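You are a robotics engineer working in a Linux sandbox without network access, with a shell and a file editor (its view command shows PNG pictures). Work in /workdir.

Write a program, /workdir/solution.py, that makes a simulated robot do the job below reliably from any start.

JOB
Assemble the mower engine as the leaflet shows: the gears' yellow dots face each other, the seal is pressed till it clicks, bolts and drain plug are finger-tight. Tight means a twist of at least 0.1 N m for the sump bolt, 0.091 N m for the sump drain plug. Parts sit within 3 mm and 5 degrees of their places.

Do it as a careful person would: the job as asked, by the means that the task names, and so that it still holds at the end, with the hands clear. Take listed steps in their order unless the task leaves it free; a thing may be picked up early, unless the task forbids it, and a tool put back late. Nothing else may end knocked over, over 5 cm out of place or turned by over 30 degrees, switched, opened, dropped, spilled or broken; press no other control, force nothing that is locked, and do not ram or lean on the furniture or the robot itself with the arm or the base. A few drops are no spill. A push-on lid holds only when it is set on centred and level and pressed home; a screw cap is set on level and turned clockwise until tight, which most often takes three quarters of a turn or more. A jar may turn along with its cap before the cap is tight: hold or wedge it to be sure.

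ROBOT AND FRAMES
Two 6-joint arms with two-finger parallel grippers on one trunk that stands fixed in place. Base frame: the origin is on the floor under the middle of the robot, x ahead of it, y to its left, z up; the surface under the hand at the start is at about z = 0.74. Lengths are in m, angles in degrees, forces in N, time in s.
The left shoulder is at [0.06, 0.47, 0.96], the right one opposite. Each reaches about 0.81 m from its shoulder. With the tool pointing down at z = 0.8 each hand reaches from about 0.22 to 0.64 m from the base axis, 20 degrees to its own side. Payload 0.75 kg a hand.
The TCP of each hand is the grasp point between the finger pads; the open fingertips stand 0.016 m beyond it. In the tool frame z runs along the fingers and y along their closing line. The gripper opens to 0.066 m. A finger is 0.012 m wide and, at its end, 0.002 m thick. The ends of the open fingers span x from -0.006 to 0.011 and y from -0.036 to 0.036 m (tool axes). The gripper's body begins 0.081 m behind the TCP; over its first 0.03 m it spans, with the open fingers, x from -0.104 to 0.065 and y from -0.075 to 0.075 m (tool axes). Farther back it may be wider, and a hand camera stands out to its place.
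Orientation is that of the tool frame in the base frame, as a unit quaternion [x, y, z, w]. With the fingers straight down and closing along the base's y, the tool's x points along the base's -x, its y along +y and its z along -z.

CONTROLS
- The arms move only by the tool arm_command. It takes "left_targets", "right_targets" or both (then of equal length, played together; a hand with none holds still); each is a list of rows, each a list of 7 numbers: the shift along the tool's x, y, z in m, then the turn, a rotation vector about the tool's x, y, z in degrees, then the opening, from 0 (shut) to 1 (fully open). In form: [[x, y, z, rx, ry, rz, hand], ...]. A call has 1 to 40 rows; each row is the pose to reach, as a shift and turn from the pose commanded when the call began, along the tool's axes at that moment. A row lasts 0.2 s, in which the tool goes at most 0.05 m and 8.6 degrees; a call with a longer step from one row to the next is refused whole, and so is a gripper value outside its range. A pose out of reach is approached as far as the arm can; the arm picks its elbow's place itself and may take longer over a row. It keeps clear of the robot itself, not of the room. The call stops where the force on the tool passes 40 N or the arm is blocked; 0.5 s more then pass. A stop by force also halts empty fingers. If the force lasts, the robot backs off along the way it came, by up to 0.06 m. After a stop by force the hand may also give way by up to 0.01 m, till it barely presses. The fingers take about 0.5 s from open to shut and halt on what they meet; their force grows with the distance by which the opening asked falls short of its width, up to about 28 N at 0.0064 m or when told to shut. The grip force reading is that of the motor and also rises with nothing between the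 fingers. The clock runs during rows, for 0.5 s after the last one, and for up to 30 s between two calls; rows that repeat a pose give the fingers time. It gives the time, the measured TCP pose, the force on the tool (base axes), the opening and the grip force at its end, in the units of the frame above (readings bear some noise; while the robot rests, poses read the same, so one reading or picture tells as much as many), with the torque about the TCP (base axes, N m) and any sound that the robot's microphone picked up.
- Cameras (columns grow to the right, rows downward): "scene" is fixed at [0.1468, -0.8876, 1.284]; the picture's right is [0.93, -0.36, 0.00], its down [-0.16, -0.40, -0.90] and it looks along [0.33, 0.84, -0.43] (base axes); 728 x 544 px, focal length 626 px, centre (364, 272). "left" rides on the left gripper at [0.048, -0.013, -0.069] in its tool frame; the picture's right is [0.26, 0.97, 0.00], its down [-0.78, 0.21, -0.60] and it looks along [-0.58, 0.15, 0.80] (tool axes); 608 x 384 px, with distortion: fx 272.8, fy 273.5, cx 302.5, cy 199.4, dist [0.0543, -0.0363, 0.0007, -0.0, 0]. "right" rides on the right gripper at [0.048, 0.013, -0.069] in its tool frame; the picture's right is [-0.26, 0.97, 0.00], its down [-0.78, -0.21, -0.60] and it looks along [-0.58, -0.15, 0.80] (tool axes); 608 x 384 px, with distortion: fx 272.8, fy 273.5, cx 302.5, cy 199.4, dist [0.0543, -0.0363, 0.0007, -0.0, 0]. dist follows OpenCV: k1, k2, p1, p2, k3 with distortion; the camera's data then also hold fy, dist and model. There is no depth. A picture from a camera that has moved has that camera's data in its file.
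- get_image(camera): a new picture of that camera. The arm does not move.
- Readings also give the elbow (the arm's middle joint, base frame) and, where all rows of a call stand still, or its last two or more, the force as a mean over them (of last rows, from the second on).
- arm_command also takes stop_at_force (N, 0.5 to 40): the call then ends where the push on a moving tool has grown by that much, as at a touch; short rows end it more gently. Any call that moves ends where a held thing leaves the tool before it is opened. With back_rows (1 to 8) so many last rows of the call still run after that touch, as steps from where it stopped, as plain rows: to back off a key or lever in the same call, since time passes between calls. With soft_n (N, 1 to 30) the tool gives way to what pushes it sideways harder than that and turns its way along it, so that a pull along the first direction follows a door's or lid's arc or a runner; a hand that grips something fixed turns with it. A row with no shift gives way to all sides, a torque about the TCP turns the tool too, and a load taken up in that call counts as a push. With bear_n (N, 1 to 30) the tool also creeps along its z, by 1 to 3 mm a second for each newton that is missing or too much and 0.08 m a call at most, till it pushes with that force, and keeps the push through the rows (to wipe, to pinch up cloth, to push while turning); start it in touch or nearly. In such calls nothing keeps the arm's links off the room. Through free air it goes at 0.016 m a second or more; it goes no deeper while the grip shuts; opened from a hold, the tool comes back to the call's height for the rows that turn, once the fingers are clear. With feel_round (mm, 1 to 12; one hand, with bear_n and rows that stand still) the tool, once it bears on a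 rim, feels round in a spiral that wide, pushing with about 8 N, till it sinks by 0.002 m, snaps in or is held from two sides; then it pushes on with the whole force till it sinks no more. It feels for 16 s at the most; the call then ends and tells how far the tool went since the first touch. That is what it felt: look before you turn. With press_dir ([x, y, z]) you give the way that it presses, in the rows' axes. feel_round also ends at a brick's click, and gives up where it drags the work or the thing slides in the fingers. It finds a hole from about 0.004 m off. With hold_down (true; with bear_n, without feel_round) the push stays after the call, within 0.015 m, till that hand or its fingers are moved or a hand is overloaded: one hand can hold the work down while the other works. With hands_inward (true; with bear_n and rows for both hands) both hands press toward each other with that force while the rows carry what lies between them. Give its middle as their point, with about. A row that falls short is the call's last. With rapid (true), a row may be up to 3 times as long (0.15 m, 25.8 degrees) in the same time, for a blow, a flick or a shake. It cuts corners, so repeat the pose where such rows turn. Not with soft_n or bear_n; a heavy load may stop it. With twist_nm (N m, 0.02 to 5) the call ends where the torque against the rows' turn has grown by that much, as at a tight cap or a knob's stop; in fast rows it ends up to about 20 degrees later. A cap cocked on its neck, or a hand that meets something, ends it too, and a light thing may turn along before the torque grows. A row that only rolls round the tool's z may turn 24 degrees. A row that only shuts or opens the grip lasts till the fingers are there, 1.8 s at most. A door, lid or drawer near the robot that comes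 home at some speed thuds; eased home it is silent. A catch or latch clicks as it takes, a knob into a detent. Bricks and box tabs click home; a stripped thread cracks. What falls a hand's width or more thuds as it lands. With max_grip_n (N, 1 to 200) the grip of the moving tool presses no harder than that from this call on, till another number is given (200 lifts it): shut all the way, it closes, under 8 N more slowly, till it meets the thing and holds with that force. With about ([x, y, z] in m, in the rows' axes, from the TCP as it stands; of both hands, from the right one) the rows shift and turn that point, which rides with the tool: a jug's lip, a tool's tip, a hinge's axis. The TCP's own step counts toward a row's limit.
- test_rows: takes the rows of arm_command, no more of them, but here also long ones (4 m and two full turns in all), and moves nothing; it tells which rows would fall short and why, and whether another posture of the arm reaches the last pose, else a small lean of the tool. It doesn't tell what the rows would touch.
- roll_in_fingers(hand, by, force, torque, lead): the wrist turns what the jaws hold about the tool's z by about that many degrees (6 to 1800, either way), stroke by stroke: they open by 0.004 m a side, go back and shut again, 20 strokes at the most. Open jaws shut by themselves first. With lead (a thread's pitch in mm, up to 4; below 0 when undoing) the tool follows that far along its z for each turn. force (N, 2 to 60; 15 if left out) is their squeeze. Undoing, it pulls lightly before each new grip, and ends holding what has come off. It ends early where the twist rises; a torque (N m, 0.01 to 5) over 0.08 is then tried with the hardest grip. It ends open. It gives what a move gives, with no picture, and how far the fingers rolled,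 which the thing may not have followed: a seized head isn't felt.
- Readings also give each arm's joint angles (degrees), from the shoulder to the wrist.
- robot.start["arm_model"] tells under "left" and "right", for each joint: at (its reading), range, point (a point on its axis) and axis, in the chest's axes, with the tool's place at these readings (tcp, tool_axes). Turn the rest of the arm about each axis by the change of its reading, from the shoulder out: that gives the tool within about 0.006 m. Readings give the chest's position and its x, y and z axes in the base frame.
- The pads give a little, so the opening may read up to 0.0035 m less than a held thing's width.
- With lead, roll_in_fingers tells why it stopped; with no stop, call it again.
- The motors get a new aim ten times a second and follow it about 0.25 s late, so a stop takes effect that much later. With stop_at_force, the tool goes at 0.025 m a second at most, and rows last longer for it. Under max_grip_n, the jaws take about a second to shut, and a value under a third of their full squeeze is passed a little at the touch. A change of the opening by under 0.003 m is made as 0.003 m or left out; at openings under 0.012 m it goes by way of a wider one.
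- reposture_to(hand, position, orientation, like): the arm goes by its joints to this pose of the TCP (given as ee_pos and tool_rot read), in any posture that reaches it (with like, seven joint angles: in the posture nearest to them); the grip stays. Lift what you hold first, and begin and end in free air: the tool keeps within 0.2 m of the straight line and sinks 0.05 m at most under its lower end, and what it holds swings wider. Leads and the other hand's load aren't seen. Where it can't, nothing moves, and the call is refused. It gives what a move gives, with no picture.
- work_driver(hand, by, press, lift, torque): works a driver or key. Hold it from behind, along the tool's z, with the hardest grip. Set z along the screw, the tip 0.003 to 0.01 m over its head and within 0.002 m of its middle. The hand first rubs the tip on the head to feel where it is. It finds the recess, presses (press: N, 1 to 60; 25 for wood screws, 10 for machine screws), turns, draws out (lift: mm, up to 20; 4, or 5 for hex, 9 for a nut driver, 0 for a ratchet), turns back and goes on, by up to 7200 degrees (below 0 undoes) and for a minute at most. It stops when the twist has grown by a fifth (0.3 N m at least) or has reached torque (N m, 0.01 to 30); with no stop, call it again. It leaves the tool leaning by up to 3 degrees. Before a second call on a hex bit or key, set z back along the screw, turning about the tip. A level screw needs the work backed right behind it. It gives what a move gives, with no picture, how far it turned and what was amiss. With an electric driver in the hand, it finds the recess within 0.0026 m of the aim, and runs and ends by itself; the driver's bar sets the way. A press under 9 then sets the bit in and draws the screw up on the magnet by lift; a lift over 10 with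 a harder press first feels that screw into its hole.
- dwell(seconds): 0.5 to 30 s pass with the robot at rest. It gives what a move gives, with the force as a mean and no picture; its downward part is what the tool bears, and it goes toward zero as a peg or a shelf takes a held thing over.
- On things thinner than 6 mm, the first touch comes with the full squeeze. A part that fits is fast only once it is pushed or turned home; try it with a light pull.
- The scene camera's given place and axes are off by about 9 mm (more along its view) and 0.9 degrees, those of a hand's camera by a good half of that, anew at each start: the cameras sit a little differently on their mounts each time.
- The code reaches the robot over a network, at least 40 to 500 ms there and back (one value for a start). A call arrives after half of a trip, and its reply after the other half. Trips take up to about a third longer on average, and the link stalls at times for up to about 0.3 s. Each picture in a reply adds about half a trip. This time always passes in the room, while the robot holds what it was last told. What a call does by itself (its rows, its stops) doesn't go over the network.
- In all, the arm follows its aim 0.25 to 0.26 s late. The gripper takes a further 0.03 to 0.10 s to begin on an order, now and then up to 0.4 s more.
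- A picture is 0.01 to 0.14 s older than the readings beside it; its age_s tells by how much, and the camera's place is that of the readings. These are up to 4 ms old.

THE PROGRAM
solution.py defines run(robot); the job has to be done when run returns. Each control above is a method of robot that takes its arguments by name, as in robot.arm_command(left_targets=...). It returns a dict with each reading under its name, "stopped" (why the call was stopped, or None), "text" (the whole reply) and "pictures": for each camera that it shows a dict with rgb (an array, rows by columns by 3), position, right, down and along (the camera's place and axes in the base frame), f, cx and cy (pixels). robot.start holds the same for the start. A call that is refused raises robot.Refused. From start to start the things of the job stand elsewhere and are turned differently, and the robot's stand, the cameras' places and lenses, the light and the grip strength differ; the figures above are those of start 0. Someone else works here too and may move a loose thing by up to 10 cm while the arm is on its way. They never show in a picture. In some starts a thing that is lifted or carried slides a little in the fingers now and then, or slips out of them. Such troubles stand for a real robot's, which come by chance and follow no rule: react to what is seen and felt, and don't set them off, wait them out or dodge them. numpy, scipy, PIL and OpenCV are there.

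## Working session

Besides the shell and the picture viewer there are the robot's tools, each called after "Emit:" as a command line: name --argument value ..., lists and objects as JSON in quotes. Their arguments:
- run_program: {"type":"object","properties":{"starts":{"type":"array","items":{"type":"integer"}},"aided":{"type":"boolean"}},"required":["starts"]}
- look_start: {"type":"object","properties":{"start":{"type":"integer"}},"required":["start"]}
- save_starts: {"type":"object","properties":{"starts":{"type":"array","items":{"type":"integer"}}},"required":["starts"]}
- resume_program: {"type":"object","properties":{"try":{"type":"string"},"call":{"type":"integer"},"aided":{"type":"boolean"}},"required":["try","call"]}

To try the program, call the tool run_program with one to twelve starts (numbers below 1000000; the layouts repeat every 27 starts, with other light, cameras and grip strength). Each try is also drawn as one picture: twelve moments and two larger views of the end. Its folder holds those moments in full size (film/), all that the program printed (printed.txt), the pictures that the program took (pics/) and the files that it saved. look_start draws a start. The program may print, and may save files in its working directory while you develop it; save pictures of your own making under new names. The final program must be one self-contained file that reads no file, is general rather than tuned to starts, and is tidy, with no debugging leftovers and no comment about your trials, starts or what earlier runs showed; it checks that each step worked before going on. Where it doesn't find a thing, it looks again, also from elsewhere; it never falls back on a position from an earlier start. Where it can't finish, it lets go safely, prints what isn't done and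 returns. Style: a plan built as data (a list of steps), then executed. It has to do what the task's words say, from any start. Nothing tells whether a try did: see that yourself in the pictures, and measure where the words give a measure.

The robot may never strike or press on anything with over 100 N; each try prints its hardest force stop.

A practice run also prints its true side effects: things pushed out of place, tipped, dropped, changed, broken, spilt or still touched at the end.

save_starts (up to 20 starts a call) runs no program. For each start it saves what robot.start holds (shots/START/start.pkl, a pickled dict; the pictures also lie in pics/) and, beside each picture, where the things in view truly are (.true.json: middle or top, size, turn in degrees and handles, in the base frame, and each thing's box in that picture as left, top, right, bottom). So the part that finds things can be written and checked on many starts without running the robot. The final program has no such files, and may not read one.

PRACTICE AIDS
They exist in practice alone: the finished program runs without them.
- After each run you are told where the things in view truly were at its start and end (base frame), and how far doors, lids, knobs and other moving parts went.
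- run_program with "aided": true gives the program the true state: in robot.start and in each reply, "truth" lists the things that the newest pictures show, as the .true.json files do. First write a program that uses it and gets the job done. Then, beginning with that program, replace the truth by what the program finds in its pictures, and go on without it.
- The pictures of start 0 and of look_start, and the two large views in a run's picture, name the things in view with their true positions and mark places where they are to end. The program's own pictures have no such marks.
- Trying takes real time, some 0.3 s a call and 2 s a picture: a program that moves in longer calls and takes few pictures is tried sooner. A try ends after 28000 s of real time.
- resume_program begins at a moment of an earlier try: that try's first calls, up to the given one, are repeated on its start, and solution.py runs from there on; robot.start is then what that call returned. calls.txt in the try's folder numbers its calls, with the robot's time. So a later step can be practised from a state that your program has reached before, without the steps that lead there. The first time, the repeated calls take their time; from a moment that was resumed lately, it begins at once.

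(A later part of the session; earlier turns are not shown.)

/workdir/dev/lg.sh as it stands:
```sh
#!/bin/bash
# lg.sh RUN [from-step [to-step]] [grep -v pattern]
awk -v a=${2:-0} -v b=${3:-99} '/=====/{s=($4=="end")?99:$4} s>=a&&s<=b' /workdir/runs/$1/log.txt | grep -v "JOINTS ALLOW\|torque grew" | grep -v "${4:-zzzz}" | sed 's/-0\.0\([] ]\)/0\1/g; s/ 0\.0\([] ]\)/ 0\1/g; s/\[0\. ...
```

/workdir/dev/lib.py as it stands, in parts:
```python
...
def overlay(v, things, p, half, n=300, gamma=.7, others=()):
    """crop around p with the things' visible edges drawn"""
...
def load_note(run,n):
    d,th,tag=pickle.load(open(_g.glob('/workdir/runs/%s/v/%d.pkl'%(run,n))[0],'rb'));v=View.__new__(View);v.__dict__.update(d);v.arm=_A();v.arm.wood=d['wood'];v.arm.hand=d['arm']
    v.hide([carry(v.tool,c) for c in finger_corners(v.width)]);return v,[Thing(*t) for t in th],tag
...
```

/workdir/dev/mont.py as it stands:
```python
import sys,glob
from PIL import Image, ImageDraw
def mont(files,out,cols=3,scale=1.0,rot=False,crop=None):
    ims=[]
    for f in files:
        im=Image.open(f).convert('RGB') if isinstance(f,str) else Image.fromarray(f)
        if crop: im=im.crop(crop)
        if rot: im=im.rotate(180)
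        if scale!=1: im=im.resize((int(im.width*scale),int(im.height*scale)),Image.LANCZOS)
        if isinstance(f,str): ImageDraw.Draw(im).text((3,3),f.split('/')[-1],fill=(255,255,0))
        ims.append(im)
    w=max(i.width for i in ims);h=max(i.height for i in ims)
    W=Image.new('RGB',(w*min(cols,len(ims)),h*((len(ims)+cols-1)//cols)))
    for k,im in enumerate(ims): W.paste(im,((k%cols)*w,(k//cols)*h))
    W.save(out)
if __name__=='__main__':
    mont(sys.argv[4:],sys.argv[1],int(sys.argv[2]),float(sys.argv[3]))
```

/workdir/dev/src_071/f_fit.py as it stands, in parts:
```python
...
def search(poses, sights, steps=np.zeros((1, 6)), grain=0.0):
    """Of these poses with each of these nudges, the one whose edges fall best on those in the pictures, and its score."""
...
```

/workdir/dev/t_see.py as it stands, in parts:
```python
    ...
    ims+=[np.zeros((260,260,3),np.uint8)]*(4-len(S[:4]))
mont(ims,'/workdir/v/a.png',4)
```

```bash
cd /workdir/dev; sed -n 1,292p src/c_arm.py
```

```text
# ---------------------------------------------------------------------------- arms

OPEN, SHOULDER = 66 * MM, np.eye(6)[1]
FINGER = np.array([(9.0, 0, 15.2), (-0.3, 0, 14.9), (-1.7, 0, 13.2), (8.8, 2.1, 14.2), (-1.2, 2.1, 13.6),
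                   (-22.8, 5.9, -45.5), (20, 5, -40), (20.6, 27.7, -44.4), (-14, 24, -45),
                   (-26, 8, -60), (14, 8, -60), (15, 30, -60), (-18, 30, -60)]) * MM


def finger_corners(width):
    """The corners of the two fingers in the tool's frame."""
    return [(FINGER + [0, width / 2, 0]) * [1, side, 1] for side in (1, -1)]


def eased(count):
    return [t * t * (3 - 2 * t) for t in np.arange(1, count + 1) / count]


class Arm:
    """One arm with its camera. Its poses are true ones, by way of the calibrated errors."""

    # joint zeros, camera's place and turn, give under weight, base's place and lean, link lengths
    SPREAD = np.r_[np.array([0.7, 0.7, 0.7, 4, 3, 2]) * DEG, [5 * MM] * 3, np.array([0.5, 0.5, 0.1]) * DEG,
                   np.array([0.1, 0.15, 0.1]) * DEG, [2 * MM] * 3, [0.3 * DEG] * 2, [1 * MM] * 2]
    # how far a joint trails its aim, how much it gives to a N m, and how its resting place scatters
    PLAY = np.array([0.15, 0.75, 0.38, 0.15, 0.17, 0.15]) * DEG
    GIVE = np.array([0, 0.195, 0.08, 0.5, 0.5, 0]) * DEG
    SPRING = np.array([1.3, 0.26, 0.14, 3, 0.8, 3]) * DEG
    SCATTER = np.array([0.06, 0.1, 0.11, 0.08, 0.13, 0.1]) * DEG
    # the torque (N m) against which the shoulder still rises freely
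    STRENGTH = 9.35

    def __init__(self, robot, hand):
        self.robot, self.hand = robot, hand
        self.side = -1 if hand == 'left' else 1
        self.chain = Chain(self.side, np.array([0.06, -0.47 * self.side, 0.96]))
        self.errors, self.tips, self.wood, self.clicks = np.zeros(len(self.SPREAD)), np.eye(4), None, 0
        self.read(robot.start)
        self.mount = inverse(self.chain.forward(self.q)) @ View(robot.start['pictures'][hand]).T
        self.aim, self.sure, self.opening, self.burden = self.q.copy(), False, OPEN, 0.0
        self.leads, self.mishaps = np.array([-self.PLAY, self.PLAY]), []

    def read(self, reply):
        self.q = self.chain.from_reply(reply, self.hand)
        self.width = reply[self.hand + '_gripper_width']
        self.force = np.array(reply[self.hand + '_contact_force'])
        self.clicks += any(sound in str(reply.get('heard')) for sound in ('snap', 'click'))
        return reply

    def hand_pose(self, q, e):
        bent = q + e[:6] + np.r_[0, e[12:14], 0, e[14], 0] * self.chain.weight(q)
        T = turned(self.chain.links(bent, e[20:22])[0], rot([e[18], e[19], 0]), self.chain.shoulder)
        return shifted(T, e[15:18])

    def camera_pose(self, q, errors=None):
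        e = self.errors if errors is None else errors
        return self.hand_pose(q, e) @ nudged(self.mount, e[6:12])

    def tool_pose(self, q):
        return self.hand_pose(q, self.errors) @ self.tips

    @property
    def tool(self):
        return self.tool_pose(self.q)

    @property
    def strained(self):
        return self.chain.strain(self.q, self.tool, self.burden) > self.STRENGTH

    def joints_for(self, T):
        """The readings at which the tool truly has this pose; None out of reach."""
        q = self.rough_joints(T)
        if self.chain.leeway(q) < -5 * DEG:
            return None
        for _ in range(3):
            q = q + np.linalg.solve(self.chain.jacobian(q + self.errors[:6]), gap(self.tool_pose(q), T))
        return q if self.chain.leeway(q) > 0 and norm(gap(self.tool_pose(q), T)) < 1e-4 else None

    def rough_joints(self, T):
        moved = T.copy()
        moved[..., :3, 3] -= self.errors[15:18] + T[..., :3, 2] * self.tips[2, 3]
        return self.chain.backward(moved) - self.errors[:6]

    def sag(self, q):
        """The joints give twice as much to a load as to the weight that their motors know of."""
        return -self.GIVE * self.chain.weight(q, 2 * self.burden)

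    def rows_between(self, a, b):
        way = gap(self.chain.forward(a), self.chain.forward(b))
        rolls_only = np.abs(a - b)[:5].max() < 1e-9
        return max(norm(way[:3]) / 0.042, norm(way[3:]) / ((18 if rolls_only else 7.5) * DEG), np.abs(a - b).max() / (18 * DEG), 1e-6)

    def bridged(self, aims):
        """These aims, with more between those that are too far apart for one row."""
        return [q for a, b in zip([self.aim, *aims], aims) for q in np.linspace(a, b, int(self.rows_between(a, b) / 1.1) + 2)[1:]]

    def send(self, aims, opening=None, **options):
        """Plays joint aims as rows; says whether all of them ran."""
        aims, opening = self.bridged(aims), self.opening if opening is None else opening
        for first in range(0, len(aims), 40):
            back = inverse(self.chain.forward(self.aim))
            steps = [back @ self.chain.forward(q) for q in aims[first:first + 40]]
            rows = [[*map(float, T[:3, 3]), *map(float, rotvec(T[:3, :3]) / DEG), float(np.clip(opening / OPEN, 0, 1))]
                    for T in steps]
            self.reply = self.read(self.robot.arm_command(**{self.hand + '_targets': rows}, **options))
            self.aim, self.opening = aims[first:first + 40][-1], opening
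            trace(self)  #dev
            if self.reply['stopped'] or 'out of reach' in self.reply['text']:
                self.aim, self.sure = self.q + self.sag(self.q), False
                return False
        return True

    def resume(self):
        """Makes the commanded pose known again after a stop."""
        if not self.sure:
            self.aim = self.q + self.sag(self.q)
            T = self.chain.forward(self.aim)
            try:
                self.read(self.robot.reposture_to(hand=self.hand, position=T[:3, 3].tolist(),
                                                  orientation=Rotation.from_matrix(T[:3, :3]).as_quat().tolist()))
                self.sure = True
            except self.robot.Refused:
                pass

    def follow(self, path, extra=0.0, free=True, **options):
        """Leads the joints through these readings, each by as much as its friction asks."""
        self.resume()
        steps = np.diff([self.q, *path], axis=0)
        travel = np.abs(steps).sum(0)
        lead, aims = self.leads.mean(0), []
        for q, step in zip(path, steps):
            lead = np.where((travel > 0.04 * DEG) & (step != 0), np.where(step > 0, self.leads[1], self.leads[0]), lead)
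            aims.append(q + self.sag(q) + lead + extra)
        ran = self.send(aims, **options)
        if ran and free:
            short = np.clip(path[-1] - self.q, -0.5 * DEG, 0.5 * DEG) * (travel > 1.5 * DEG)
            self.leads += short * (0.15 * (self.leads == lead) + 0.1)
        return ran

    def paced(self, way, pace):
        """Rows along a close-set way of readings, with a gentle start and end."""
        rows = np.cumsum([0, *map(self.rows_between, way, way[1:])])
        count = int(rows[-1] / pace) + 4
        speeds = np.minimum(np.minimum(np.arange(count), np.arange(count)[::-1]) + 0.7, 3)
        return list(np.array([np.interp(np.cumsum(speeds) / speeds.sum() * rows[-1], rows, joint) for joint in np.transpose(way)]).T)

    def ladder(self, q):
        """Readings from these straight up, or up by the shoulder where the arm cannot."""
        rungs = [q]
        while len(rungs) < 15:
            higher = self.joints_for(shifted(self.tool_pose(rungs[-1]), UP * 15 * MM))
            steady = higher is not None and np.abs(higher - rungs[-1]).max() < 12 * DEG and higher[2] > min(rungs[-1][2], 28 * DEG)
            rungs.append(higher if steady else rungs[-1] - SHOULDER * 1.5 * DEG)
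        return rungs

    def lift(self, rise):
        self.resume()
        self.follow(self.paced(self.ladder(self.q)[:int(rise / (15 * MM) + 1.8)], 0.25))

    def readings(self, poses):
        path = [self.joints_for(T) for T in poses]
        if any(q is None for q in path):
            raise Trouble('the %s arm does not reach' % self.hand)
        return path

    def glide(self, T, speed=0.06, free=True):
        """Goes in a straight line to this pose."""
        self.resume()
        start = self.tool
        way = gap(start, T)
        rows = int(max(norm(way[:3]), norm(way[3:]) * 0.2) / speed / 0.2) + 2
        return self.follow(self.readings([nudged(start, way * t) for t in eased(rows)]), free=free)

    def settle(self, T, point, slack, patience):
        """Trims the pose till it is within slack of T, as seen at a point, by the joints that do it best.

        The rows of slack weigh a nudge. As the joints come to rest by chance, the slack grows with the tries.
        """
        in_tool, extra = carry(inverse(T), point), np.zeros(6)
        for attempt in range(4 * patience):
            here = self.tool @ pose(in_tool)
            miss = slack @ gap(here, T @ pose(in_tool))
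            if norm(miss) < 1 + (attempt / patience) ** 2:
                return
            J = slack @ self.chain.jacobian(self.q + self.errors[:6], here[:3, 3])
            options, stiff = [], self.chain.strain(self.q, here, self.burden) > self.STRENGTH + 0.4
            for chosen in np.array(list(itertools.product((0, 1), repeat=6)))[1:]:
                A = J * chosen
                step = np.linalg.solve(A.T @ A + np.eye(6) / (10 * DEG) ** 2, A.T @ miss)
                if step[1] >= 0 or not stiff:
                    options.append((norm(miss - A @ step) ** 2 + ((A * self.SCATTER) ** 2).sum(), step))
            goal = self.q + min(options, key=lambda option: option[0])[1]
            if not self.follow([goal], extra):
                break
            extra = 0.8 * extra + 0.35 * np.clip(goal - self.q, -0.4 * DEG, 0.4 * DEG)
        raise Trouble('the %s arm is held up' % self.hand)

    def arc(self, q, point):
        """The nudge of a point of the tool, and the joints' turn, as the shoulder alone lifts it by a metre."""
        nudge = self.chain.jacobian(q + self.errors[:6], point)[:, 1]
        return nudge / nudge[2], SHOULDER / nudge[2]

    def poise(self, T, point, slack, height=3 * MM):
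        """Settles just above a pose, on the arc along which the shoulder alone takes a point of the tool down to it."""
        q, = self.readings([T])
        nudge, turn = self.arc(q, point)
        above, upward = self.tool_pose(q + turn * height), np.eye(6)[2]
        self.glide(above, 0.03)
        self.settle(above, point + nudge[:3] * height, slack @ (np.eye(6) - np.outer(nudge - upward, upward)), 10)

    def dip(self, depth):
        """Goes down by the shoulder alone, which strays least."""
        turn = self.arc(self.q, self.tool[:3, 3])[1]
        self.follow([self.q - turn * depth * t for t in eased(6)], free=False)

    def bear(self, T, force, rows=4):
        """Leans on what the tool touches at this pose with a straight force."""
        self.resume()
        q, = self.readings([T])
        torque = self.chain.jacobian(q + self.errors[:6])[:3].T @ force
        aim = q + self.sag(q) + self.SPRING * torque + self.PLAY * np.tanh(self.SPRING * torque / self.PLAY)
        return self.send([self.aim + (aim - self.aim) * t for t in eased(rows)] + [aim])

    def shove(self, T, most, stray=np.inf):
        """Leans on what lies under the tool, harder whenever it sinks no more, till the tool is down at this pose, strays or clicks."""
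        clicks = self.clicks
        for force in range(2, most + 1, 3):
            before = np.inf
            while 0 < (height := self.tool[2, 3] - T[2, 3]) < before - 0.5 * MM:
                ran, before = self.bear(shifted(T, UP * height), -UP * force), height
                note('bear', force, gap(T, self.tool) / SCALE, self.force)  #dev
                if not ran or norm(gap(T, self.tool)[:2]) > stray or self.clicks > clicks or self.force[2] > max(most + 5, 31):
                    return

    def relax(self):
        self.bear(self.tool, np.zeros(3), 3)

    def haul(self, T):
        """Lifts a heavy load to the height of this pose and draws it in till the shoulder has strength to spare.

        Far out the shoulder only creeps, so the elbow does the lifting.
        """
        across = np.cross(UP, unit((T[:3, 3] - self.chain.shoulder) * [1, 1, 0]))
        kept, free = np.vstack([np.r_[across, 0, 0, 0], np.eye(6)[2:]]), [0, 2, 3, 4, 5]
        for _ in range(250):
            below = T[2, 3] - self.tool[2, 3]
            if not self.strained and below < 12 * MM:
                return
            for rise in (30 * MM, 10 * MM, 0, -10 * MM):
                q, goal = self.q.copy(), shifted(T, UP * min(rise - below, 0))
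                for _ in range(3):
                    q[free] += np.linalg.solve((kept @ self.chain.jacobian(q))[:, free], kept @ gap(self.tool_pose(q), goal))
                if self.chain.leeway(q) > -3 * DEG:
                    break
            aim = q + self.sag(q) - SHOULDER * 2.3 * DEG
            if not self.send([self.aim + (aim - self.aim) * t for t in eased(6)] + [aim] * 24):
                break
            note('haul', self.q / DEG, self.tool[2, 3] - T[2, 3], float(self.chain.strain(self.q, self.tool, self.burden)))  #dev
        raise Trouble('the %s arm cannot lift its load' % self.hand)

    def grip(self, opening):
        self.send([self.aim] * 3, opening)

    def pinch(self, width):
        """Shuts the fingers softly. Once they are on their way it asks for more, but too little to move them, so that the motor adds no force."""
        for _ in range(3):
            self.grip(width + 5 * MM)
            # The fingers' zero drifts, and they go to whole millimetres.
            first, self.opening = width + MM * (self.width < width + 4.78 * MM), width + 1.7 * MM
            rows = [[0, 0, 0, 0, 0, 0.2, first / OPEN]] + [[0] * 6 + [self.opening / OPEN]] * 3
            self.reply = self.read(self.robot.arm_command(**{self.hand + '_targets': rows}))
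            self.sure = self.sure and not self.reply['stopped']
            if self.width < width + 1.38 * MM:
                return

    def roll(self, angle, opening, **options):
        """Sets the fingers, then rolls them clockwise; says whether they got all the way."""
        return self.send([self.aim] * 2 + [self.aim + np.eye(6)[5] * self.side * angle], opening, **options)

    def look(self, carried=()):
        view = View(self.robot.get_image(camera=self.hand)['pictures'][self.hand])
        seen = self.chain.backward(view.T @ inverse(self.mount))
        if np.abs(seen - self.q).max() > 0.06 * DEG:
            self.q = seen
        view.arm, view.q, view.width = self, self.q.copy(), self.width
        return self.place(view, carried)

    def place(self, view, carried=()):
        view.tool, view.T = self.tool_pose(view.q), self.camera_pose(view.q)
        view.hide([*carried, *(carry(view.tool, corners) for corners in finger_corners(view.width))])
        return view
```

```bash
cd /workdir; W=135 dev/lg.sh 071_start365542 15 16 'haul\|stock\|stroke\|recognise\|at grip\|stand\|bear [0-9] \|bear 1' | tail -n +58 | head -40; echo; for r in runs/071_* runs/064_*; do echo "$(basename $r) $(dev/lg.sh $(basename $r) 15 15 | grep -i 'heard' | head -2 | cut -c1-50 | tr '\n' ' ') | $(dev/lg.sh $(basename $r) 15 15 | grep -B2 -i 'heard' | grep 'bear' | tail -1 | cut -c1-70) | $(dev/lg.sh $(basename $r) 15 15 | grep 'touched' | head -1 | cut -c1-70)"; done
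```

```text
1522 gauge seal [-0.1 -0.6 3.2 0 0 -104.1] 3.18 0.88 #171
1524 gauge seal [-0.2 0 2.5 0 0 -104.1] 2.49 0.74 #172
1526 gauge seal [-0.4 0 2.9 0 0 -104.1] 2.89 0.77 #173
1526 TROUBLE the seal does not go home
1527 gauge seal [-0.7 0 2.9 0 0.0 -104.1] 2.86 0.81 #174
1529 gauge seal [0.6 0.5 3.1 0 0 -104.1] 3.06 0.69 #175
1531 gauge seal [-0.4 0 3.0 0 0 -104.1] 2.99 0.69 #176
1534 STOPPED stopped in row 7 (left hand): the force on the tool passed its limit at 49 N (the readings are from after the stop); the c
1545 STOPPED stopped in row 6 (left hand): the force on the tool passed its limit at 40 N (the readings are from after the stop); the c
1545 HEARD snap
1545 touched [1.0 0.2 0.6 0.5 0.7 0.4] [-1.7 -0.2 2.8]
1553 bear 20 [0.9 0.9 3.5 0 0 0.3] [-0.7 1.0 29.3]
1554 bear 23 [1.0 0.9 3.5 0 0 0.3] [1.5 1.3 34.4]
1555 bear 26 [1.0 0.9 3.5 0 0 0.2] [0.7 1.9 35.6]
1556 bear 29 [1.1 0.9 3.5 0 0 0.2] [-0.8 2.6 38.4]
1556 pressed [1.1 0.9 0.5 0 0 0.2] [-0.8 2.6 38.4]
1559 gauge seal [0.2 0 1.1 0 0 -104.1] 1.10 0.95 #177
1559 ===== 16 pulley real 5591 cpu 188
1559 pick pulley right 3.02 H(8,0,0) 0.00
1569 shut 51.50 32.80 [1.0 0 0.0 0 -0.1 0.1]
1571 measure pulley [-1.3 0 -0.2 -0.4 -0.4 -0.1] 1.00 51.50 #180
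1573 measure pulley [-0.1 0 0.1 0 -0.1 0] 1.00 51.50 #181
1576 down [-0.6 -0.6 -0.8 -0.1 -0.1 0.3]
1580 pick pulley left 0.01 H(8,0,0) 0.00
1584 TROUBLE the pulley is not where it was
1656 found
1656 pick pulley left 0.02 H(8,0,0) 0.00
1669 shut 50.90 32.30 [-0.5 0 -0.7 0 -0.3 -0.1]
1671 measure pulley [0.6 0.8 0 -1.5 0.1 0.1] 1.02 50.90 #186
1673 measure pulley [0 0.2 -0.2 -0.4 0 0.1] 1.01 50.70 #187
1674 measure pulley [0 0 0.0 0 0 0.1] 1.01 50.70 #188
1675 STOPPED stopped in row 5 (left hand): the force on the tool passed its limit at 40 N (the readings are from after the stop); the c
1675 seated -2.62 [0.1 -1.4 0 -1.0 -0.9 -0.1] [-3.3 2.1 3.6]
1680 gauge pulley [0.3 -0.1 -0.1 0 0.0 10.1] -0.13 1.07 #189

071_start190837 1369 HEARD snap  | 1368 bear 17 [-0.1 -0.9 10.7 0 -0.1 0] [-1.2 1.1 19.5] | 1362 touched [1.1 -1.8 8.8 -0.5 -0.3 0.2] [-2.3 1.8 9.2]
071_start365542 1545 HEARD snap  |  | 1367 touched [0.8 -1.1 7.3 -0.3 0.1 0.1] [-4.7 3.6 11.3]
071_start42019 1637 HEARD snap  | 1636 bear 11 [0.4 1.0 4.8 0 0.1 0.1] [1.9 -2.3 15.5] | 1631 touched [1.0 0.2 5.1 -0.3 0.1 0.1] [0.4 -0.8 1.5]
071_start437028 1473 HEARD snap  | 1472 bear 5 [-0.9 1.0 5.1 0.3 0.3 -0.2] [-1.4 0.4 6.0] | 1469 touched [0.1 -0.9 4.0 -0.2 0.2 -0.1] [-1.7 2.0 0.6]
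071_start458454 1912 HEARD snap  | 1911 bear 14 [0.3 0.1 5.0 0 0.1 0.1] [-0.9 0.8 21.0] | 1906 touched [0.2 0.2 2.3 -0.1 0.3 0.1] [-5.5 5.6 1.0]
071_start532048 1639 HEARD snap  | 1638 bear 5 [-0.4 1.1 5.2 0.1 0.2 -0.1] [-0.2 0 7.2] | 1636 touched [0.3 0.5 2.3 -0.1 0 -0.1] [-3.3 2.3 2.9]
071_start603037 1542 HEARD snap  | 1541 bear 11 [0 1.6 5.1 0.3 0.1 0] [-0.8 1.6 15.2] | 1534 touched [1.0 -0.7 11.0 -0.1 -0.4 0.3] [-1.7 2.3 7.5]
071_start8952 1780 HEARD snap  | 1779 bear 11 [0.7 1.0 5.9 0.2 0 0] [2.7 -2.0 16.7] | 1773 touched [2.4 0.4 8.7 -0.7 0.3 0.3] [-2.9 2.1 6.5]
064_start108 1386 HEARD snap  | 1385 bear 8 [0.6 -0.1 4.3 -0.1 -0.1 0.1] [5.3 -5.3 14.6] | 1382 touched [0.7 -0.4 1.7 -0.2 0.4 0.2] [-4.5 5.8 2.9]
064_start109 1551 HEARD snap 1552 HEARD pop  | 1551 bear 11 [-1.0 -0.3 4.3 0.3 0.2 -0.2] [-0.9 1.1 15.3] | 1547 touched [-0.3 -1.1 2.3 -0.1 -0.2 -0.1] [-2.2 2.1 6.4]
064_start118 1299 HEARD snap  | 1298 bear 8 [-0.3 1.0 5.0 0.1 0.1 0.1] [-0.9 1.0 11.6] | 1294 touched [0 0.6 2.4 -0.2 -0.1 0.1] [-4.2 4.6 3.2]
064_start122 2062 HEARD snap  | 2061 bear 14 [-0.2 0.1 4.1 0.1 0.1 0] [-1.4 0.6 20.4] | 2056 touched [-0.9 0.7 2.0 -0.3 0.6 -0.3] [-1.6 0.6 2.5]
064_start123 1711 HEARD snap  | 1710 bear 14 [0.3 0.5 4.5 0 0 0] [0.7 -0.7 22.6] | 1704 touched [0.5 0.3 2.9 0.2 0.2 0.3] [-2.1 1.5 0.4]
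064_start128  |  | 
064_start129 1571 HEARD snap  | 1570 bear 8 [-0.5 1.8 5.5 0.2 0.1 0.1] [-3.4 3.4 12.4] | 1566 touched [-0.2 1.2 6.3 0.2 0.1 -0.3] [-6.1 5.6 1.1]
064_start134  |  | 
```

```bash
cd /workdir/dev; OMP_NUM_THREADS=1 python - <<'X'
from lib import *
ims=[]
for n in (161,162,163,164,165,166,167,168,169,170,171,172,173,176,177):
    v,th,_=load_note('071_start365542',n);im=overlay(v,[],th[0].middle,.032,270);cv2.putText(im,str(n),(4,16),0,.55,(255,255,0));ims.append(im)
mont(ims,'/workdir/v/a.png',5)
X
awk '$1>=1383 && $1<=1445' /workdir/runs/071_start365542/trace.txt | awk '{printf "%d q2 %.2f aim2 %.2f F %.0f %.0f %.0f\n",$1,$4*57.3,$10*57.3,$15,$16,$17}' | awk 'NR<12||NR%4==0||NR>44' | head -40
```

```text
1384 q2 21.17 aim2 24.34 F -4 2 -1
1386 q2 16.75 aim2 18.66 F 4 -3 -1
1387 q2 16.74 aim2 19.95 F 0 -1 2
1388 q2 17.08 aim2 20.23 F 1 -0 2
1389 q2 17.23 aim2 20.50 F 0 -0 2
1390 q2 17.40 aim2 20.71 F 0 0 2
1391 q2 18.02 aim2 21.31 F -4 5 -1
1392 q2 18.46 aim2 21.66 F -4 3 -1
1393 q2 18.52 aim2 21.80 F -0 1 2
1394 q2 18.75 aim2 21.97 F -2 1 1
1395 q2 18.90 aim2 22.10 F -1 2 2
1396 q2 19.27 aim2 22.36 F -2 2 -0
1400 q2 20.35 aim2 23.84 F 1 -1 10
1404 q2 20.34 aim2 24.59 F -1 0 16
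1408 q2 20.36 aim2 25.23 F 0 -1 23
1412 q2 20.37 aim2 25.82 F -2 1 26
1416 q2 20.40 aim2 26.35 F -3 2 30
1420 q2 20.59 aim2 26.97 F -6 5 34
1424 q2 20.71 aim2 27.59 F -6 6 36
1430 q2 24.33 aim2 24.04 F 0 1 1
1432 q2 31.85 aim2 31.49 F -1 1 2
1434 q2 21.94 aim2 19.87 F 8 -8 -3
1435 q2 21.27 aim2 19.43 F 5 -4 -1
1436 q2 21.00 aim2 19.21 F 4 -4 -1
1437 q2 20.63 aim2 18.92 F 5 -4 -0
1438 q2 20.58 aim2 18.67 F 4 -3 -2
1439 q2 20.45 aim2 18.61 F 3 -2 -1
1440 q2 20.39 aim2 18.57 F 5 -3 -2
1441 q2 20.33 aim2 18.50 F 3 -3 -1
1442 q2 20.26 aim2 18.43 F 5 -4 -1
1443 q2 23.46 aim2 26.43 F -3 2 2
1445 q2 22.28 aim2 21.57 F 2 -1 7
```

View /workdir/v/a.png

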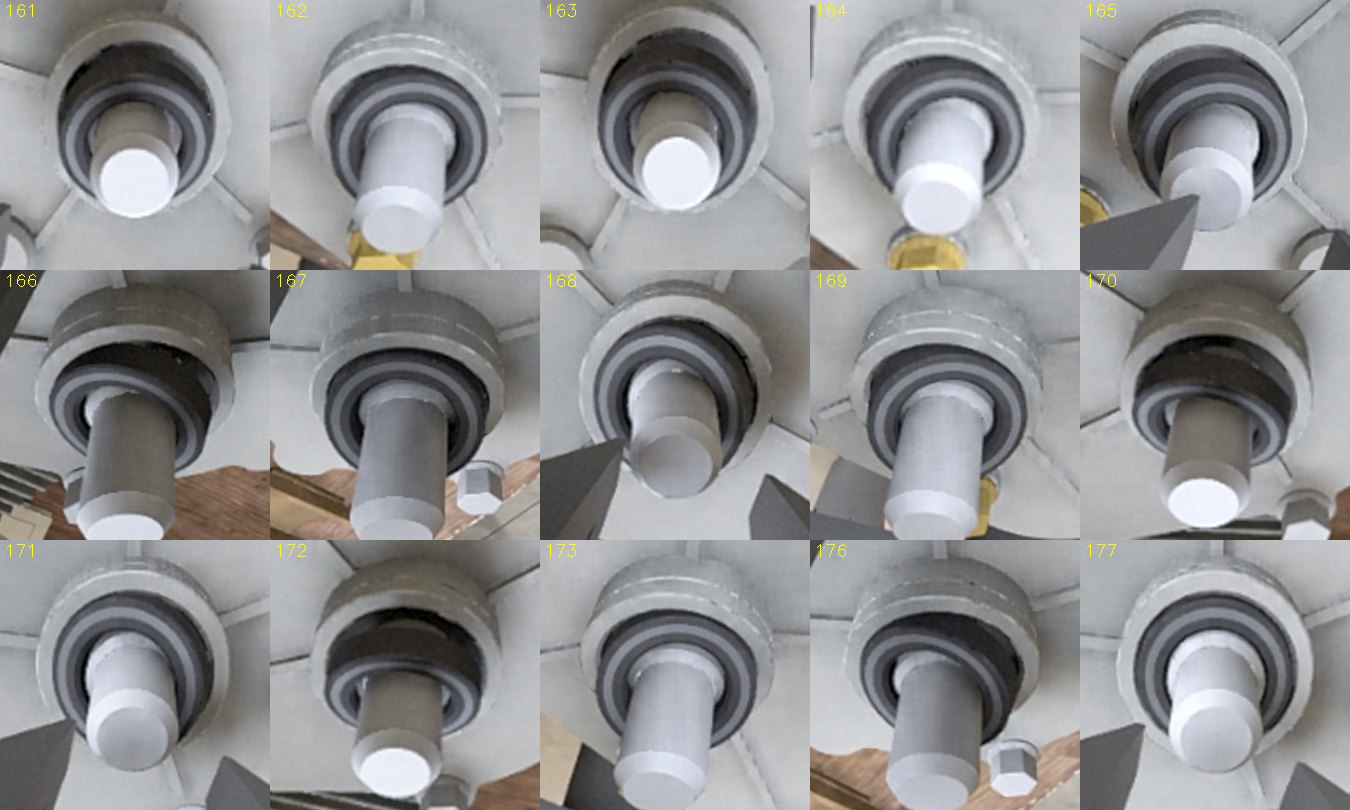

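```bash
cd /workdir; f(){ awk -v a=$2 -v b=$3 '$1>=a&&$1<=b' runs/$1/log.txt | grep -v 'haul\|bear \|stock\|recognise\|at grip' | sed 's/  */ /g; s/-0\.0\([] ]\)/0\1/g' | cut -c1-125; echo; }; f 071_start365542 1170 1308; f 071_start42019 1375 1470; f 071_start532048 1500 1600
```

```text
1184 2230 stroke 8 -119.50 11.80 [0.4 -1.3 0.2] [0.0 1.5 -0.3]
1206 2282 stroke 16 -119.49 11.80 [0.7 -0.9 0.2] [-0.5 0.4 2.7]
1208 2288 stroke 17 -105.19 12.00 [0.7 -1.9 0.7] [0.9 -0.2 1.1]
1213 2307 stroke 18 -2.46 6.50 [9.4 0.4 0.6] [-8.3 5.7 6.7]
1216 2315 TROUBLE the bolt does not get tight
1217 2315 gauge bolt [-0.3 0.1 0.3 0.1 0.1 142.3] 0.34 1.00 #142
1217 2315 stand left 1.81 0.00
1218 2321 TROUBLE the left arm does not reach
1219 2321 gauge bolt [0.1 -0.4 -0.8 0.0 0.0 141.8] -0.81 1.16 #143
1219 2321 stand left 2.58 0.00
1223 2337 stroke 0 -20.62 12.20 [0.4 0.3 0.8] [1.7 -0.8 0.1]
1227 2344 stroke 1 -20.79 12.20 [-0.3 0.8 -0.9] [0.0 -0.1 0.6]
1231 2350 gauge bolt [0.3 -0.1 -0.6 0 -0.1 141.4] -0.56 1.23 #144
1231 2350 ===== 14 plug real 3897 cpu 170
1231 2350 pick plug left 1.89 H(11.2,0,0) 10.00
1237 2362 shut 16.50 33.00 [0.7 0 -0.2 -3.1 0.1 -17.7]
1239 2364 measure plug [0.0 0 0.1 0.0 -0.2 0.1] 0.85 16.50 #147
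1241 2370 measure plug [0 0.0 -0.1 0 0.0 0.2] 1.08 16.50 #148
1245 2374 over mouth [0 0.3 -2.2 0.2 0.0 0]
1246 2376 dipped 0.99 [-0.1 0.4 0.0 0.2 0.0 0] [-2.4 3.2 7.1]
1248 2381 pulled 0.30 [3.6 -5.8 -19.4]
1248 2381 seated 0.30 [1.1 0.1 0.0 0 -0.3 40.1] [3.6 -5.8 -19.4]
1252 2387 gauge plug [-0.3 0.3 8.6 0.0 0.0 -6.1] 8.58 1.25 #149
1252 2387 stand left 0.19 0.00
1256 2399 stroke 0 -119.00 14.80 [0.7 -2.6 1.0] [0.4 -1.7 3.4]
1276 2450 stroke 8 -119.38 14.80 [1.0 -1.2 1.6] [-0.6 1.9 1.4]
1298 2503 stroke 16 -118.01 14.80 [1.0 -0.9 -1.2] [1.8 -1.2 -0.2]
1304 2524 stroke 17 -7.29 15.00 [2.8 0.5 0.2] [-1.0 0.5 1.9]
1308 2531 gauge plug [0 0.1 -0.3 0.0 0.0 12.7] -0.26 1.22 #150
1308 2531 ===== 15 seal real 4491 cpu 173
1308 2531 pick seal right 9.71 H(2.5,0,0) 30.00

1375 3306 pick bolt right 6.27 H(40.3,0,0) 43.07
1384 3324 shut 13.70 32.50 [0.9 0 0.3 3.9 0.1 4.6]
1386 3326 measure bolt [-1.0 0.4 1.0 -0.7 -1.7 -0.1] 1.06 13.70 #150
1388 3333 measure bolt [0.2 0.7 -0.1 -1.1 0.5 -0.1] 1.10 13.70 #151
1397 3345 over mouth [-0.5 -0.9 -2.6 -0.5 -0.4 1.1]
1398 3347 dipped -8.40 [1.0 -0.2 0.0 0.2 -1.1 1.2] [-1.8 -2.7 0.7]
1399 3349 seated -0.82 [1.0 -0.5 0.0 -0.1 -0.1 -0.3] [-0.3 0.6 1.3]
1403 3355 gauge bolt [0.0 -0.3 7.6 0 0.0 88.8] 7.58 1.18 #152
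1403 3355 stand right 0.12 0.00
1414 3377 stroke 0 119.72 0.00 [-2.7 0.8 -7.2] [-6.8 -9.4 7.8]
1416 3385 TROUBLE the bolt does not get tight
1417 3385 gauge bolt [0.1 -0.6 7.7 0.0 0.0 109.0] 7.74 0.84 #153
1417 3385 stand left 2.41 0.00
1421 3399 gauge bolt [0.2 -0.3 7.4 0 0 117.8] 7.40 1.03 #154
1421 3399 stand left 0.07 0.00
1425 3412 stroke 0 -119.42 11.80 [-2.1 -1.9 0.1] [-0.5 1.6 -6.0]
1447 3466 stroke 8 -119.00 11.80 [-1.6 -0.2 0.6] [0.9 -2.2 -0.6]
1468 3518 stroke 16 -119.60 11.80 [-1.6 -0.8 -0.5] [0.9 -3.1 0.4]
1470 3523 stroke 17 -48.61 11.80 [0.2 -0.8 0.7] [1.1 -1.5 1.9]

1513 3112 shut 14.80 33.40 [2.3 0 -0.2 -2.1 0.4 -5.6]
1515 3114 measure plug [-0.1 0.0 0.1 0.4 -0.1 0.7] 1.10 14.80 #147
1517 3119 measure plug [0.3 0.0 -0.1 0.1 2.1 0] 1.06 14.80 #148
1519 3122 over mouth [-0.3 0.3 -3.3 0.6 0.3 -0.7]
1520 3123 dipped 0.47 [-0.3 -0.3 0.0 0.4 0.1 -0.7] [-2.8 1.2 6.6]
1522 3127 pulled 0.22 [7.0 -9.1 -18.3]
1522 3127 seated -0.12 [-0.3 -0.6 0.0 -0.1 0.1 40.5] [7.0 -9.1 -18.3]
1526 3132 gauge plug [0.5 0.0 7.2 0 0 55.2] 7.22 1.28 #149
1526 3132 stand left 0.19 0.00
1530 3144 stroke 0 -118.92 19.50 [-1.2 0.7 1.6] [1.6 -2.6 7.2]
1532 3151 TROUBLE the plug does not get tight
1533 3151 gauge plug [0.3 0.2 7.4 0 0.0 55.0] 7.40 1.25 #150
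1533 3151 stand left 1.78 0.00
1537 3167 LEFT HAND OUT OF REACH, APPROACHED AS FAR AS THE ARM CAN row 8 (row 8: joint 6 at its end (1 is at the shoulder); s
1537 3167 stroke 0 -87.40 14.80 [-0.6 1.2 0.4] [0.6 -0.3 4.9]
1539 3170 TROUBLE the left arm does not reach
1540 3170 gauge plug [0.3 0.3 7.0 0.0 0 80.1] 7.01 1.17 #151
1540 3170 stand left 2.56 0.00
1544 3186 stroke 0 -119.71 16.80 [-0.6 1.2 0.2] [-2.2 3.2 1.6]
1562 3230 stroke 8 -119.24 16.80 [-1.3 0.2 -1.1] [-0.1 0.1 -0.4]
1577 3270 stroke 15 -34.55 14.80 [0.3 -0.9 0.9] [-2.1 0.9 0.9]
1581 3279 stroke 16 -34.10 14.80 [-0.2 -0.4 -0.6] [-2.7 3.0 -0.9]
1585 3284 gauge plug [0.2 0.1 0 0.0 0.0 76.8] -0.05 1.17 #152
1585 3284 ===== 15 seal real 5065 cpu 354
1585 3284 pick seal right 3.02 H(2.5,0,0) 0.00
1595 3301 shut 32.00 1.70 [-0.2 0.0 -0.4 0.0 -0.2 0]
1597 3303 measure seal [-0.5 0.3 0.8 -0.1 -1.1 0] 0.86 32.00 #155
1599 3306 measure seal [-0.3 0 0.3 -0.1 -0.5 -0.1] 0.85 32.00 #156
```

```bash
cd /workdir; cat > dev/final_gauges.py <<'X'
import sys,re,glob
for r in sorted(glob.glob('/workdir/runs/%s_*'%sys.argv[1])):
    last={};step=None
    for l in open(r+'/log.txt'):
        w=l.split()
        if len(w)>3 and w[2]=='=====': step=w[3]
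        m=re.search(r'gauge ([a-z ]+) \[(.*)\] (\S+) (\S+)',l)
        if m: g=[float(x) for x in m.group(2).split()];last[step]='%.1f%s'%(float(m.group(3)),'/%.0f°'%g[5] if step in '0 1'.split() else '')+('(%s)'%m.group(4) if float(m.group(4))<.85 else '')
    print(r.split('_')[-1],' '.join('%s:%s'%kv for kv in last.items()))
X
python dev/final_gauges.py 071; W=150 dev/lg.sh 071_start458454 1 1 'bear \|stroke\|stock' | awk '!/haul/||NR%12==0' | head -40;  W=150 dev/lg.sh 071_start42019 1 1 'bear \|stroke\|stock' | awk '!/haul/||NR%12==0' | head -30
```

```text
start190837 0:-1.8/-0° 1:-0.1/-0° 2:1.2 3:0.2 4:0.8 5:0.7 6:1.6 7:0.3 8:-0.7 9:0.3 10:0.5 11:0.7 12:-0.1(0.72) 13:0.9 14:-1.2 15:1.4 16:0.3
start365542 0:1.4/0° 1:-0.6/1° 2:0.3 3:-1.1 4:-0.7 5:0.5 6:0.8 7:0.8 8:-0.1 9:-0.1 10:-1.5 11:-0.2 12:-0.5 13:-0.6 14:-0.3 15:1.1 16:-0.1
start42019 0:0.4/-0° 1:-0.6/-0° 2:0.8 3:-0.5 4:1.3 5:0.4 6:-0.0 7:0.6 8:-0.7 9:-0.2 10:-0.1 11:0.1 12:0.2 13:0.7 14:-0.3 15:1.6 16:-0.1
start437028 0:-0.2/0° 1:0.0/-1° 2:1.4 3:-0.7 4:1.2 5:1.2 6:1.6 7:0.9 8:-0.8 9:0.0 10:-0.2 11:0.7 12:1.4 13:0.3 14:1.3 15:1.5 16:0.8
start458454 0:0.5/-0° 1:-0.3/-0° 2:2.0 3:-1.8 4:-1.5 5:1.0 6:0.3 7:2.0 8:-1.2 9:0.2 10:1.0 11:0.2 12:-0.2 13:0.3 14:1.2 15:1.9 16:0.3
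start532048 0:1.2/-0° 1:14.6/-2°(0.33) 2:1.6 3:0.9 4:0.5 5:0.5 6:1.6 7:0.9 8:-0.6 9:0.2 10:0.2 11:0.6 12:-0.1 13:0.5 14:-0.1 15:1.5 16:0.1
start603037 0:1.4/-0° 1:-0.3/1° 2:-0.3 3:-0.5 4:-0.2 5:1.1 6:0.2 7:1.1 8:-0.4 9:0.6 10:0.0(0.84) 11:-0.1 12:1.1 13:1.4 14:-0.3 15:-0.8 16:0.4
start8952 0:1.6/-0° 1:0.1/-3° 2:1.6 3:-0.2 4:0.1 5:1.5 6:0.1 7:-0.1 8:-0.7 9:0.3 10:1.4 11:0.6 12:0.6 13:0.2 14:0.1 15:0.7 16:0.1
104 ===== 1 camshaft real 543 cpu 87
104 pick camshaft right 11.66 H(54,0,0) 40.00
108 recognise camshaft [-0.5 0.2 -0.1 0 0.0 0.1] 1.03 #9
110 at grip [0.1 0.5 -0.6 0 -0.1 0.1]
111 recognise camshaft [0.2 -0.3 0.1 0 0.0 -0.1] 0.99 #10
112 shut 13.40 32.70 [-0.2 0 0.3 0.1 -0.1 0.2]
115 STOPPED stopped in row 12 (right hand): the held thing left the tool; the commanded pose is now the measured one
115 TROUBLE the right arm cannot lift its load
116 slid? 0.37 0.51 [16.7 0.3 -14.4 0.1 29.5 0.5]
116 measure camshaft [0.3 0 0.1 -0.3 -0.1 -0.3] 0.37 0.00 #11
190 found (camshaft [590.0 -26.4 769.0] 49.82 0.98)
190 pick camshaft left 16.68 H(54,0,0) 39.94
193 recognise camshaft [-0.6 0.1 0.2 -0.1 0.1 -0.1] 1.15 #12
198 at grip [-0.4 0.1 -0.2 0.3 -0.1 -0.1]
199 recognise camshaft [10.2 7.4 0.1 -8.9 8.9 13.6] 0.34 #13
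200 shut 13.40 33.00 [0.7 0 0 0 0.2 0]
206 haul [44.0 61.2 30.9 -1.6 46.1 -10.1] 0.01 11.35
218 haul [44.0 58.0 38.2 -1.7 42.5 -10.0] -0.00 11.20
230 haul [43.9 54.6 44.3 -0.9 39.5 -10.9] 0.00 11.04
242 haul [43.9 51.2 50.7 -0.9 36.4 -10.8] 0.00 10.83
254 haul [43.9 47.6 57.8 -1.1 32.9 -10.7] 0.00 10.57
266 haul [43.9 43.8 64.7 -0.8 29.9 -11.4] 0.00 10.27
278 haul [43.9 39.8 72.3 -0.9 26.3 -11.2] 0.00 9.91
290 haul [44.0 34.0 80.1 -1.0 22.5 -11.1] 0.02 9.45
292 measure camshaft [-0.5 -0.1 1.3 0 -1.3 -0.2] 0.69 13.40 #14
294 slid? 0.52 0.70 [-0.2 0.5 -1.4 0.2 0.5 -1.4]
294 measure camshaft [-0.2 0.5 -1.4 0.2 0.5 -1.4] 0.70 13.40 #15
298 down [-2.4 -2.4 -2.0 -0.3 0.3 0.3]
302 recognise camshaft [3.5 1.0 0 0 0.0 9.3] 0.34 #16
302 TROUBLE the camshaft is not where it was
374 found (camshaft [551.7 414.8 769.1] 50.61 0.84)
374 pick camshaft left 10.25 H(54,0,0) 26.57
377 recognise camshaft [0.2 0.3 -0.1 -0.1 0 0.1] 1.17 #17
381 at grip [0.3 -0.4 0.1 0.3 -0.3 0.1]
382 recognise camshaft [0.1 0.1 0 0 0 0] 1.19 #18
383 shut 13.40 32.60 [0.7 0 -0.3 0.1 0.2 -0.3]
391 measure camshaft [-0.5 -0.5 0.7 0.6 1.0 -0.3] 1.17 13.40 #19
393 measure camshaft [0 -0.2 0 0.2 0 0.1] 1.10 13.40 #20
401 over mouth [-0.5 0.6 -3.5 0.6 0.1 -0.2]
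402 dipped 0.86 [-0.5 1.4 0 0.8 0.1 -0.1] [-1.4 1.9 0.4]
116 ===== 1 camshaft real 580 cpu 82
116 pick camshaft right 8.42 H(54,0,0) 20.00
120 recognise camshaft [-0.2 -0.6 0.2 0 0.0 0] 1.22 #9
131 at grip [0.7 0.5 -0.5 0 -0.4 0]
132 recognise camshaft [0.3 0.3 0.3 0 0.0 0] 1.09 #10
133 shut 13.30 33.50 [1.9 0 -0.3 0 0.3 0]
139 haul [18.1 48.2 52.8 -6.7 94.9 144.7] 0.02 9.36
141 measure camshaft [-1.5 0.5 0.5 -0.4 -0.1 0.4] 1.12 13.30 #11
143 measure camshaft [0 0.1 -0.2 0 -0.1 0] 1.25 13.30 #12
145 over mouth [-0.3 -0.6 -3.4 -0.6 0.4 0.2]
146 dipped -0.48 [0.9 0.1 0 -0.3 0 0] [-7.3 -7.7 -3.0]
150 slid? 0.80 1.30 [-4.7 -0.6 1.5 1.3 -4.6 2.0]
150 measure camshaft [-4.7 -0.6 1.5 1.3 -4.6 2.0] 1.30 13.30 #13
150 TROUBLE the right arm does not reach
151 measure camshaft [-0.2 -0.1 0 0.2 -0.2 0.4] 1.33 13.30 #14
154 haul [46.9 56.7 28.9 11.8 76.5 -32.2] 0.01 10.67
166 haul [46.9 53.1 36.3 11.9 73.0 -32.9] 0.00 10.51
178 haul [46.8 49.3 43.9 12.1 69.5 -33.3] 0.00 10.30
190 haul [46.7 45.3 51.0 12.5 66.1 -34.1] 0.00 10.05
202 haul [46.7 41.1 59.1 12.3 62.4 -34.3] 0.00 9.73
214 haul [46.7 36.6 67.0 12.8 59.0 -35.4] 0.00 9.36
217 slid? 0.82 1.12 [-1.0 0.3 3.1 0 -0.4 1.4]
217 measure camshaft [-1.0 0.3 3.1 0 -0.4 1.4] 1.12 13.30 #15
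222 down [-3.7 -1.9 -6.1 -0.4 0.9 -0.1]
298 found
298 pick camshaft right 5.62 H(54,0,0) 20.00
300 recognise camshaft [-0.3 -0.1 0.1 0 0.0 0.1] 1.17 #16
306 at grip [-0.3 -0.1 -0.4 -0.8 -0.2 -0.1]
307 recognise camshaft [0 -0.1 0.2 0 0.0 0] 1.17 #17
308 shut 13.30 33.10 [-0.2 0 0.2 0 0.3 0.1]
```

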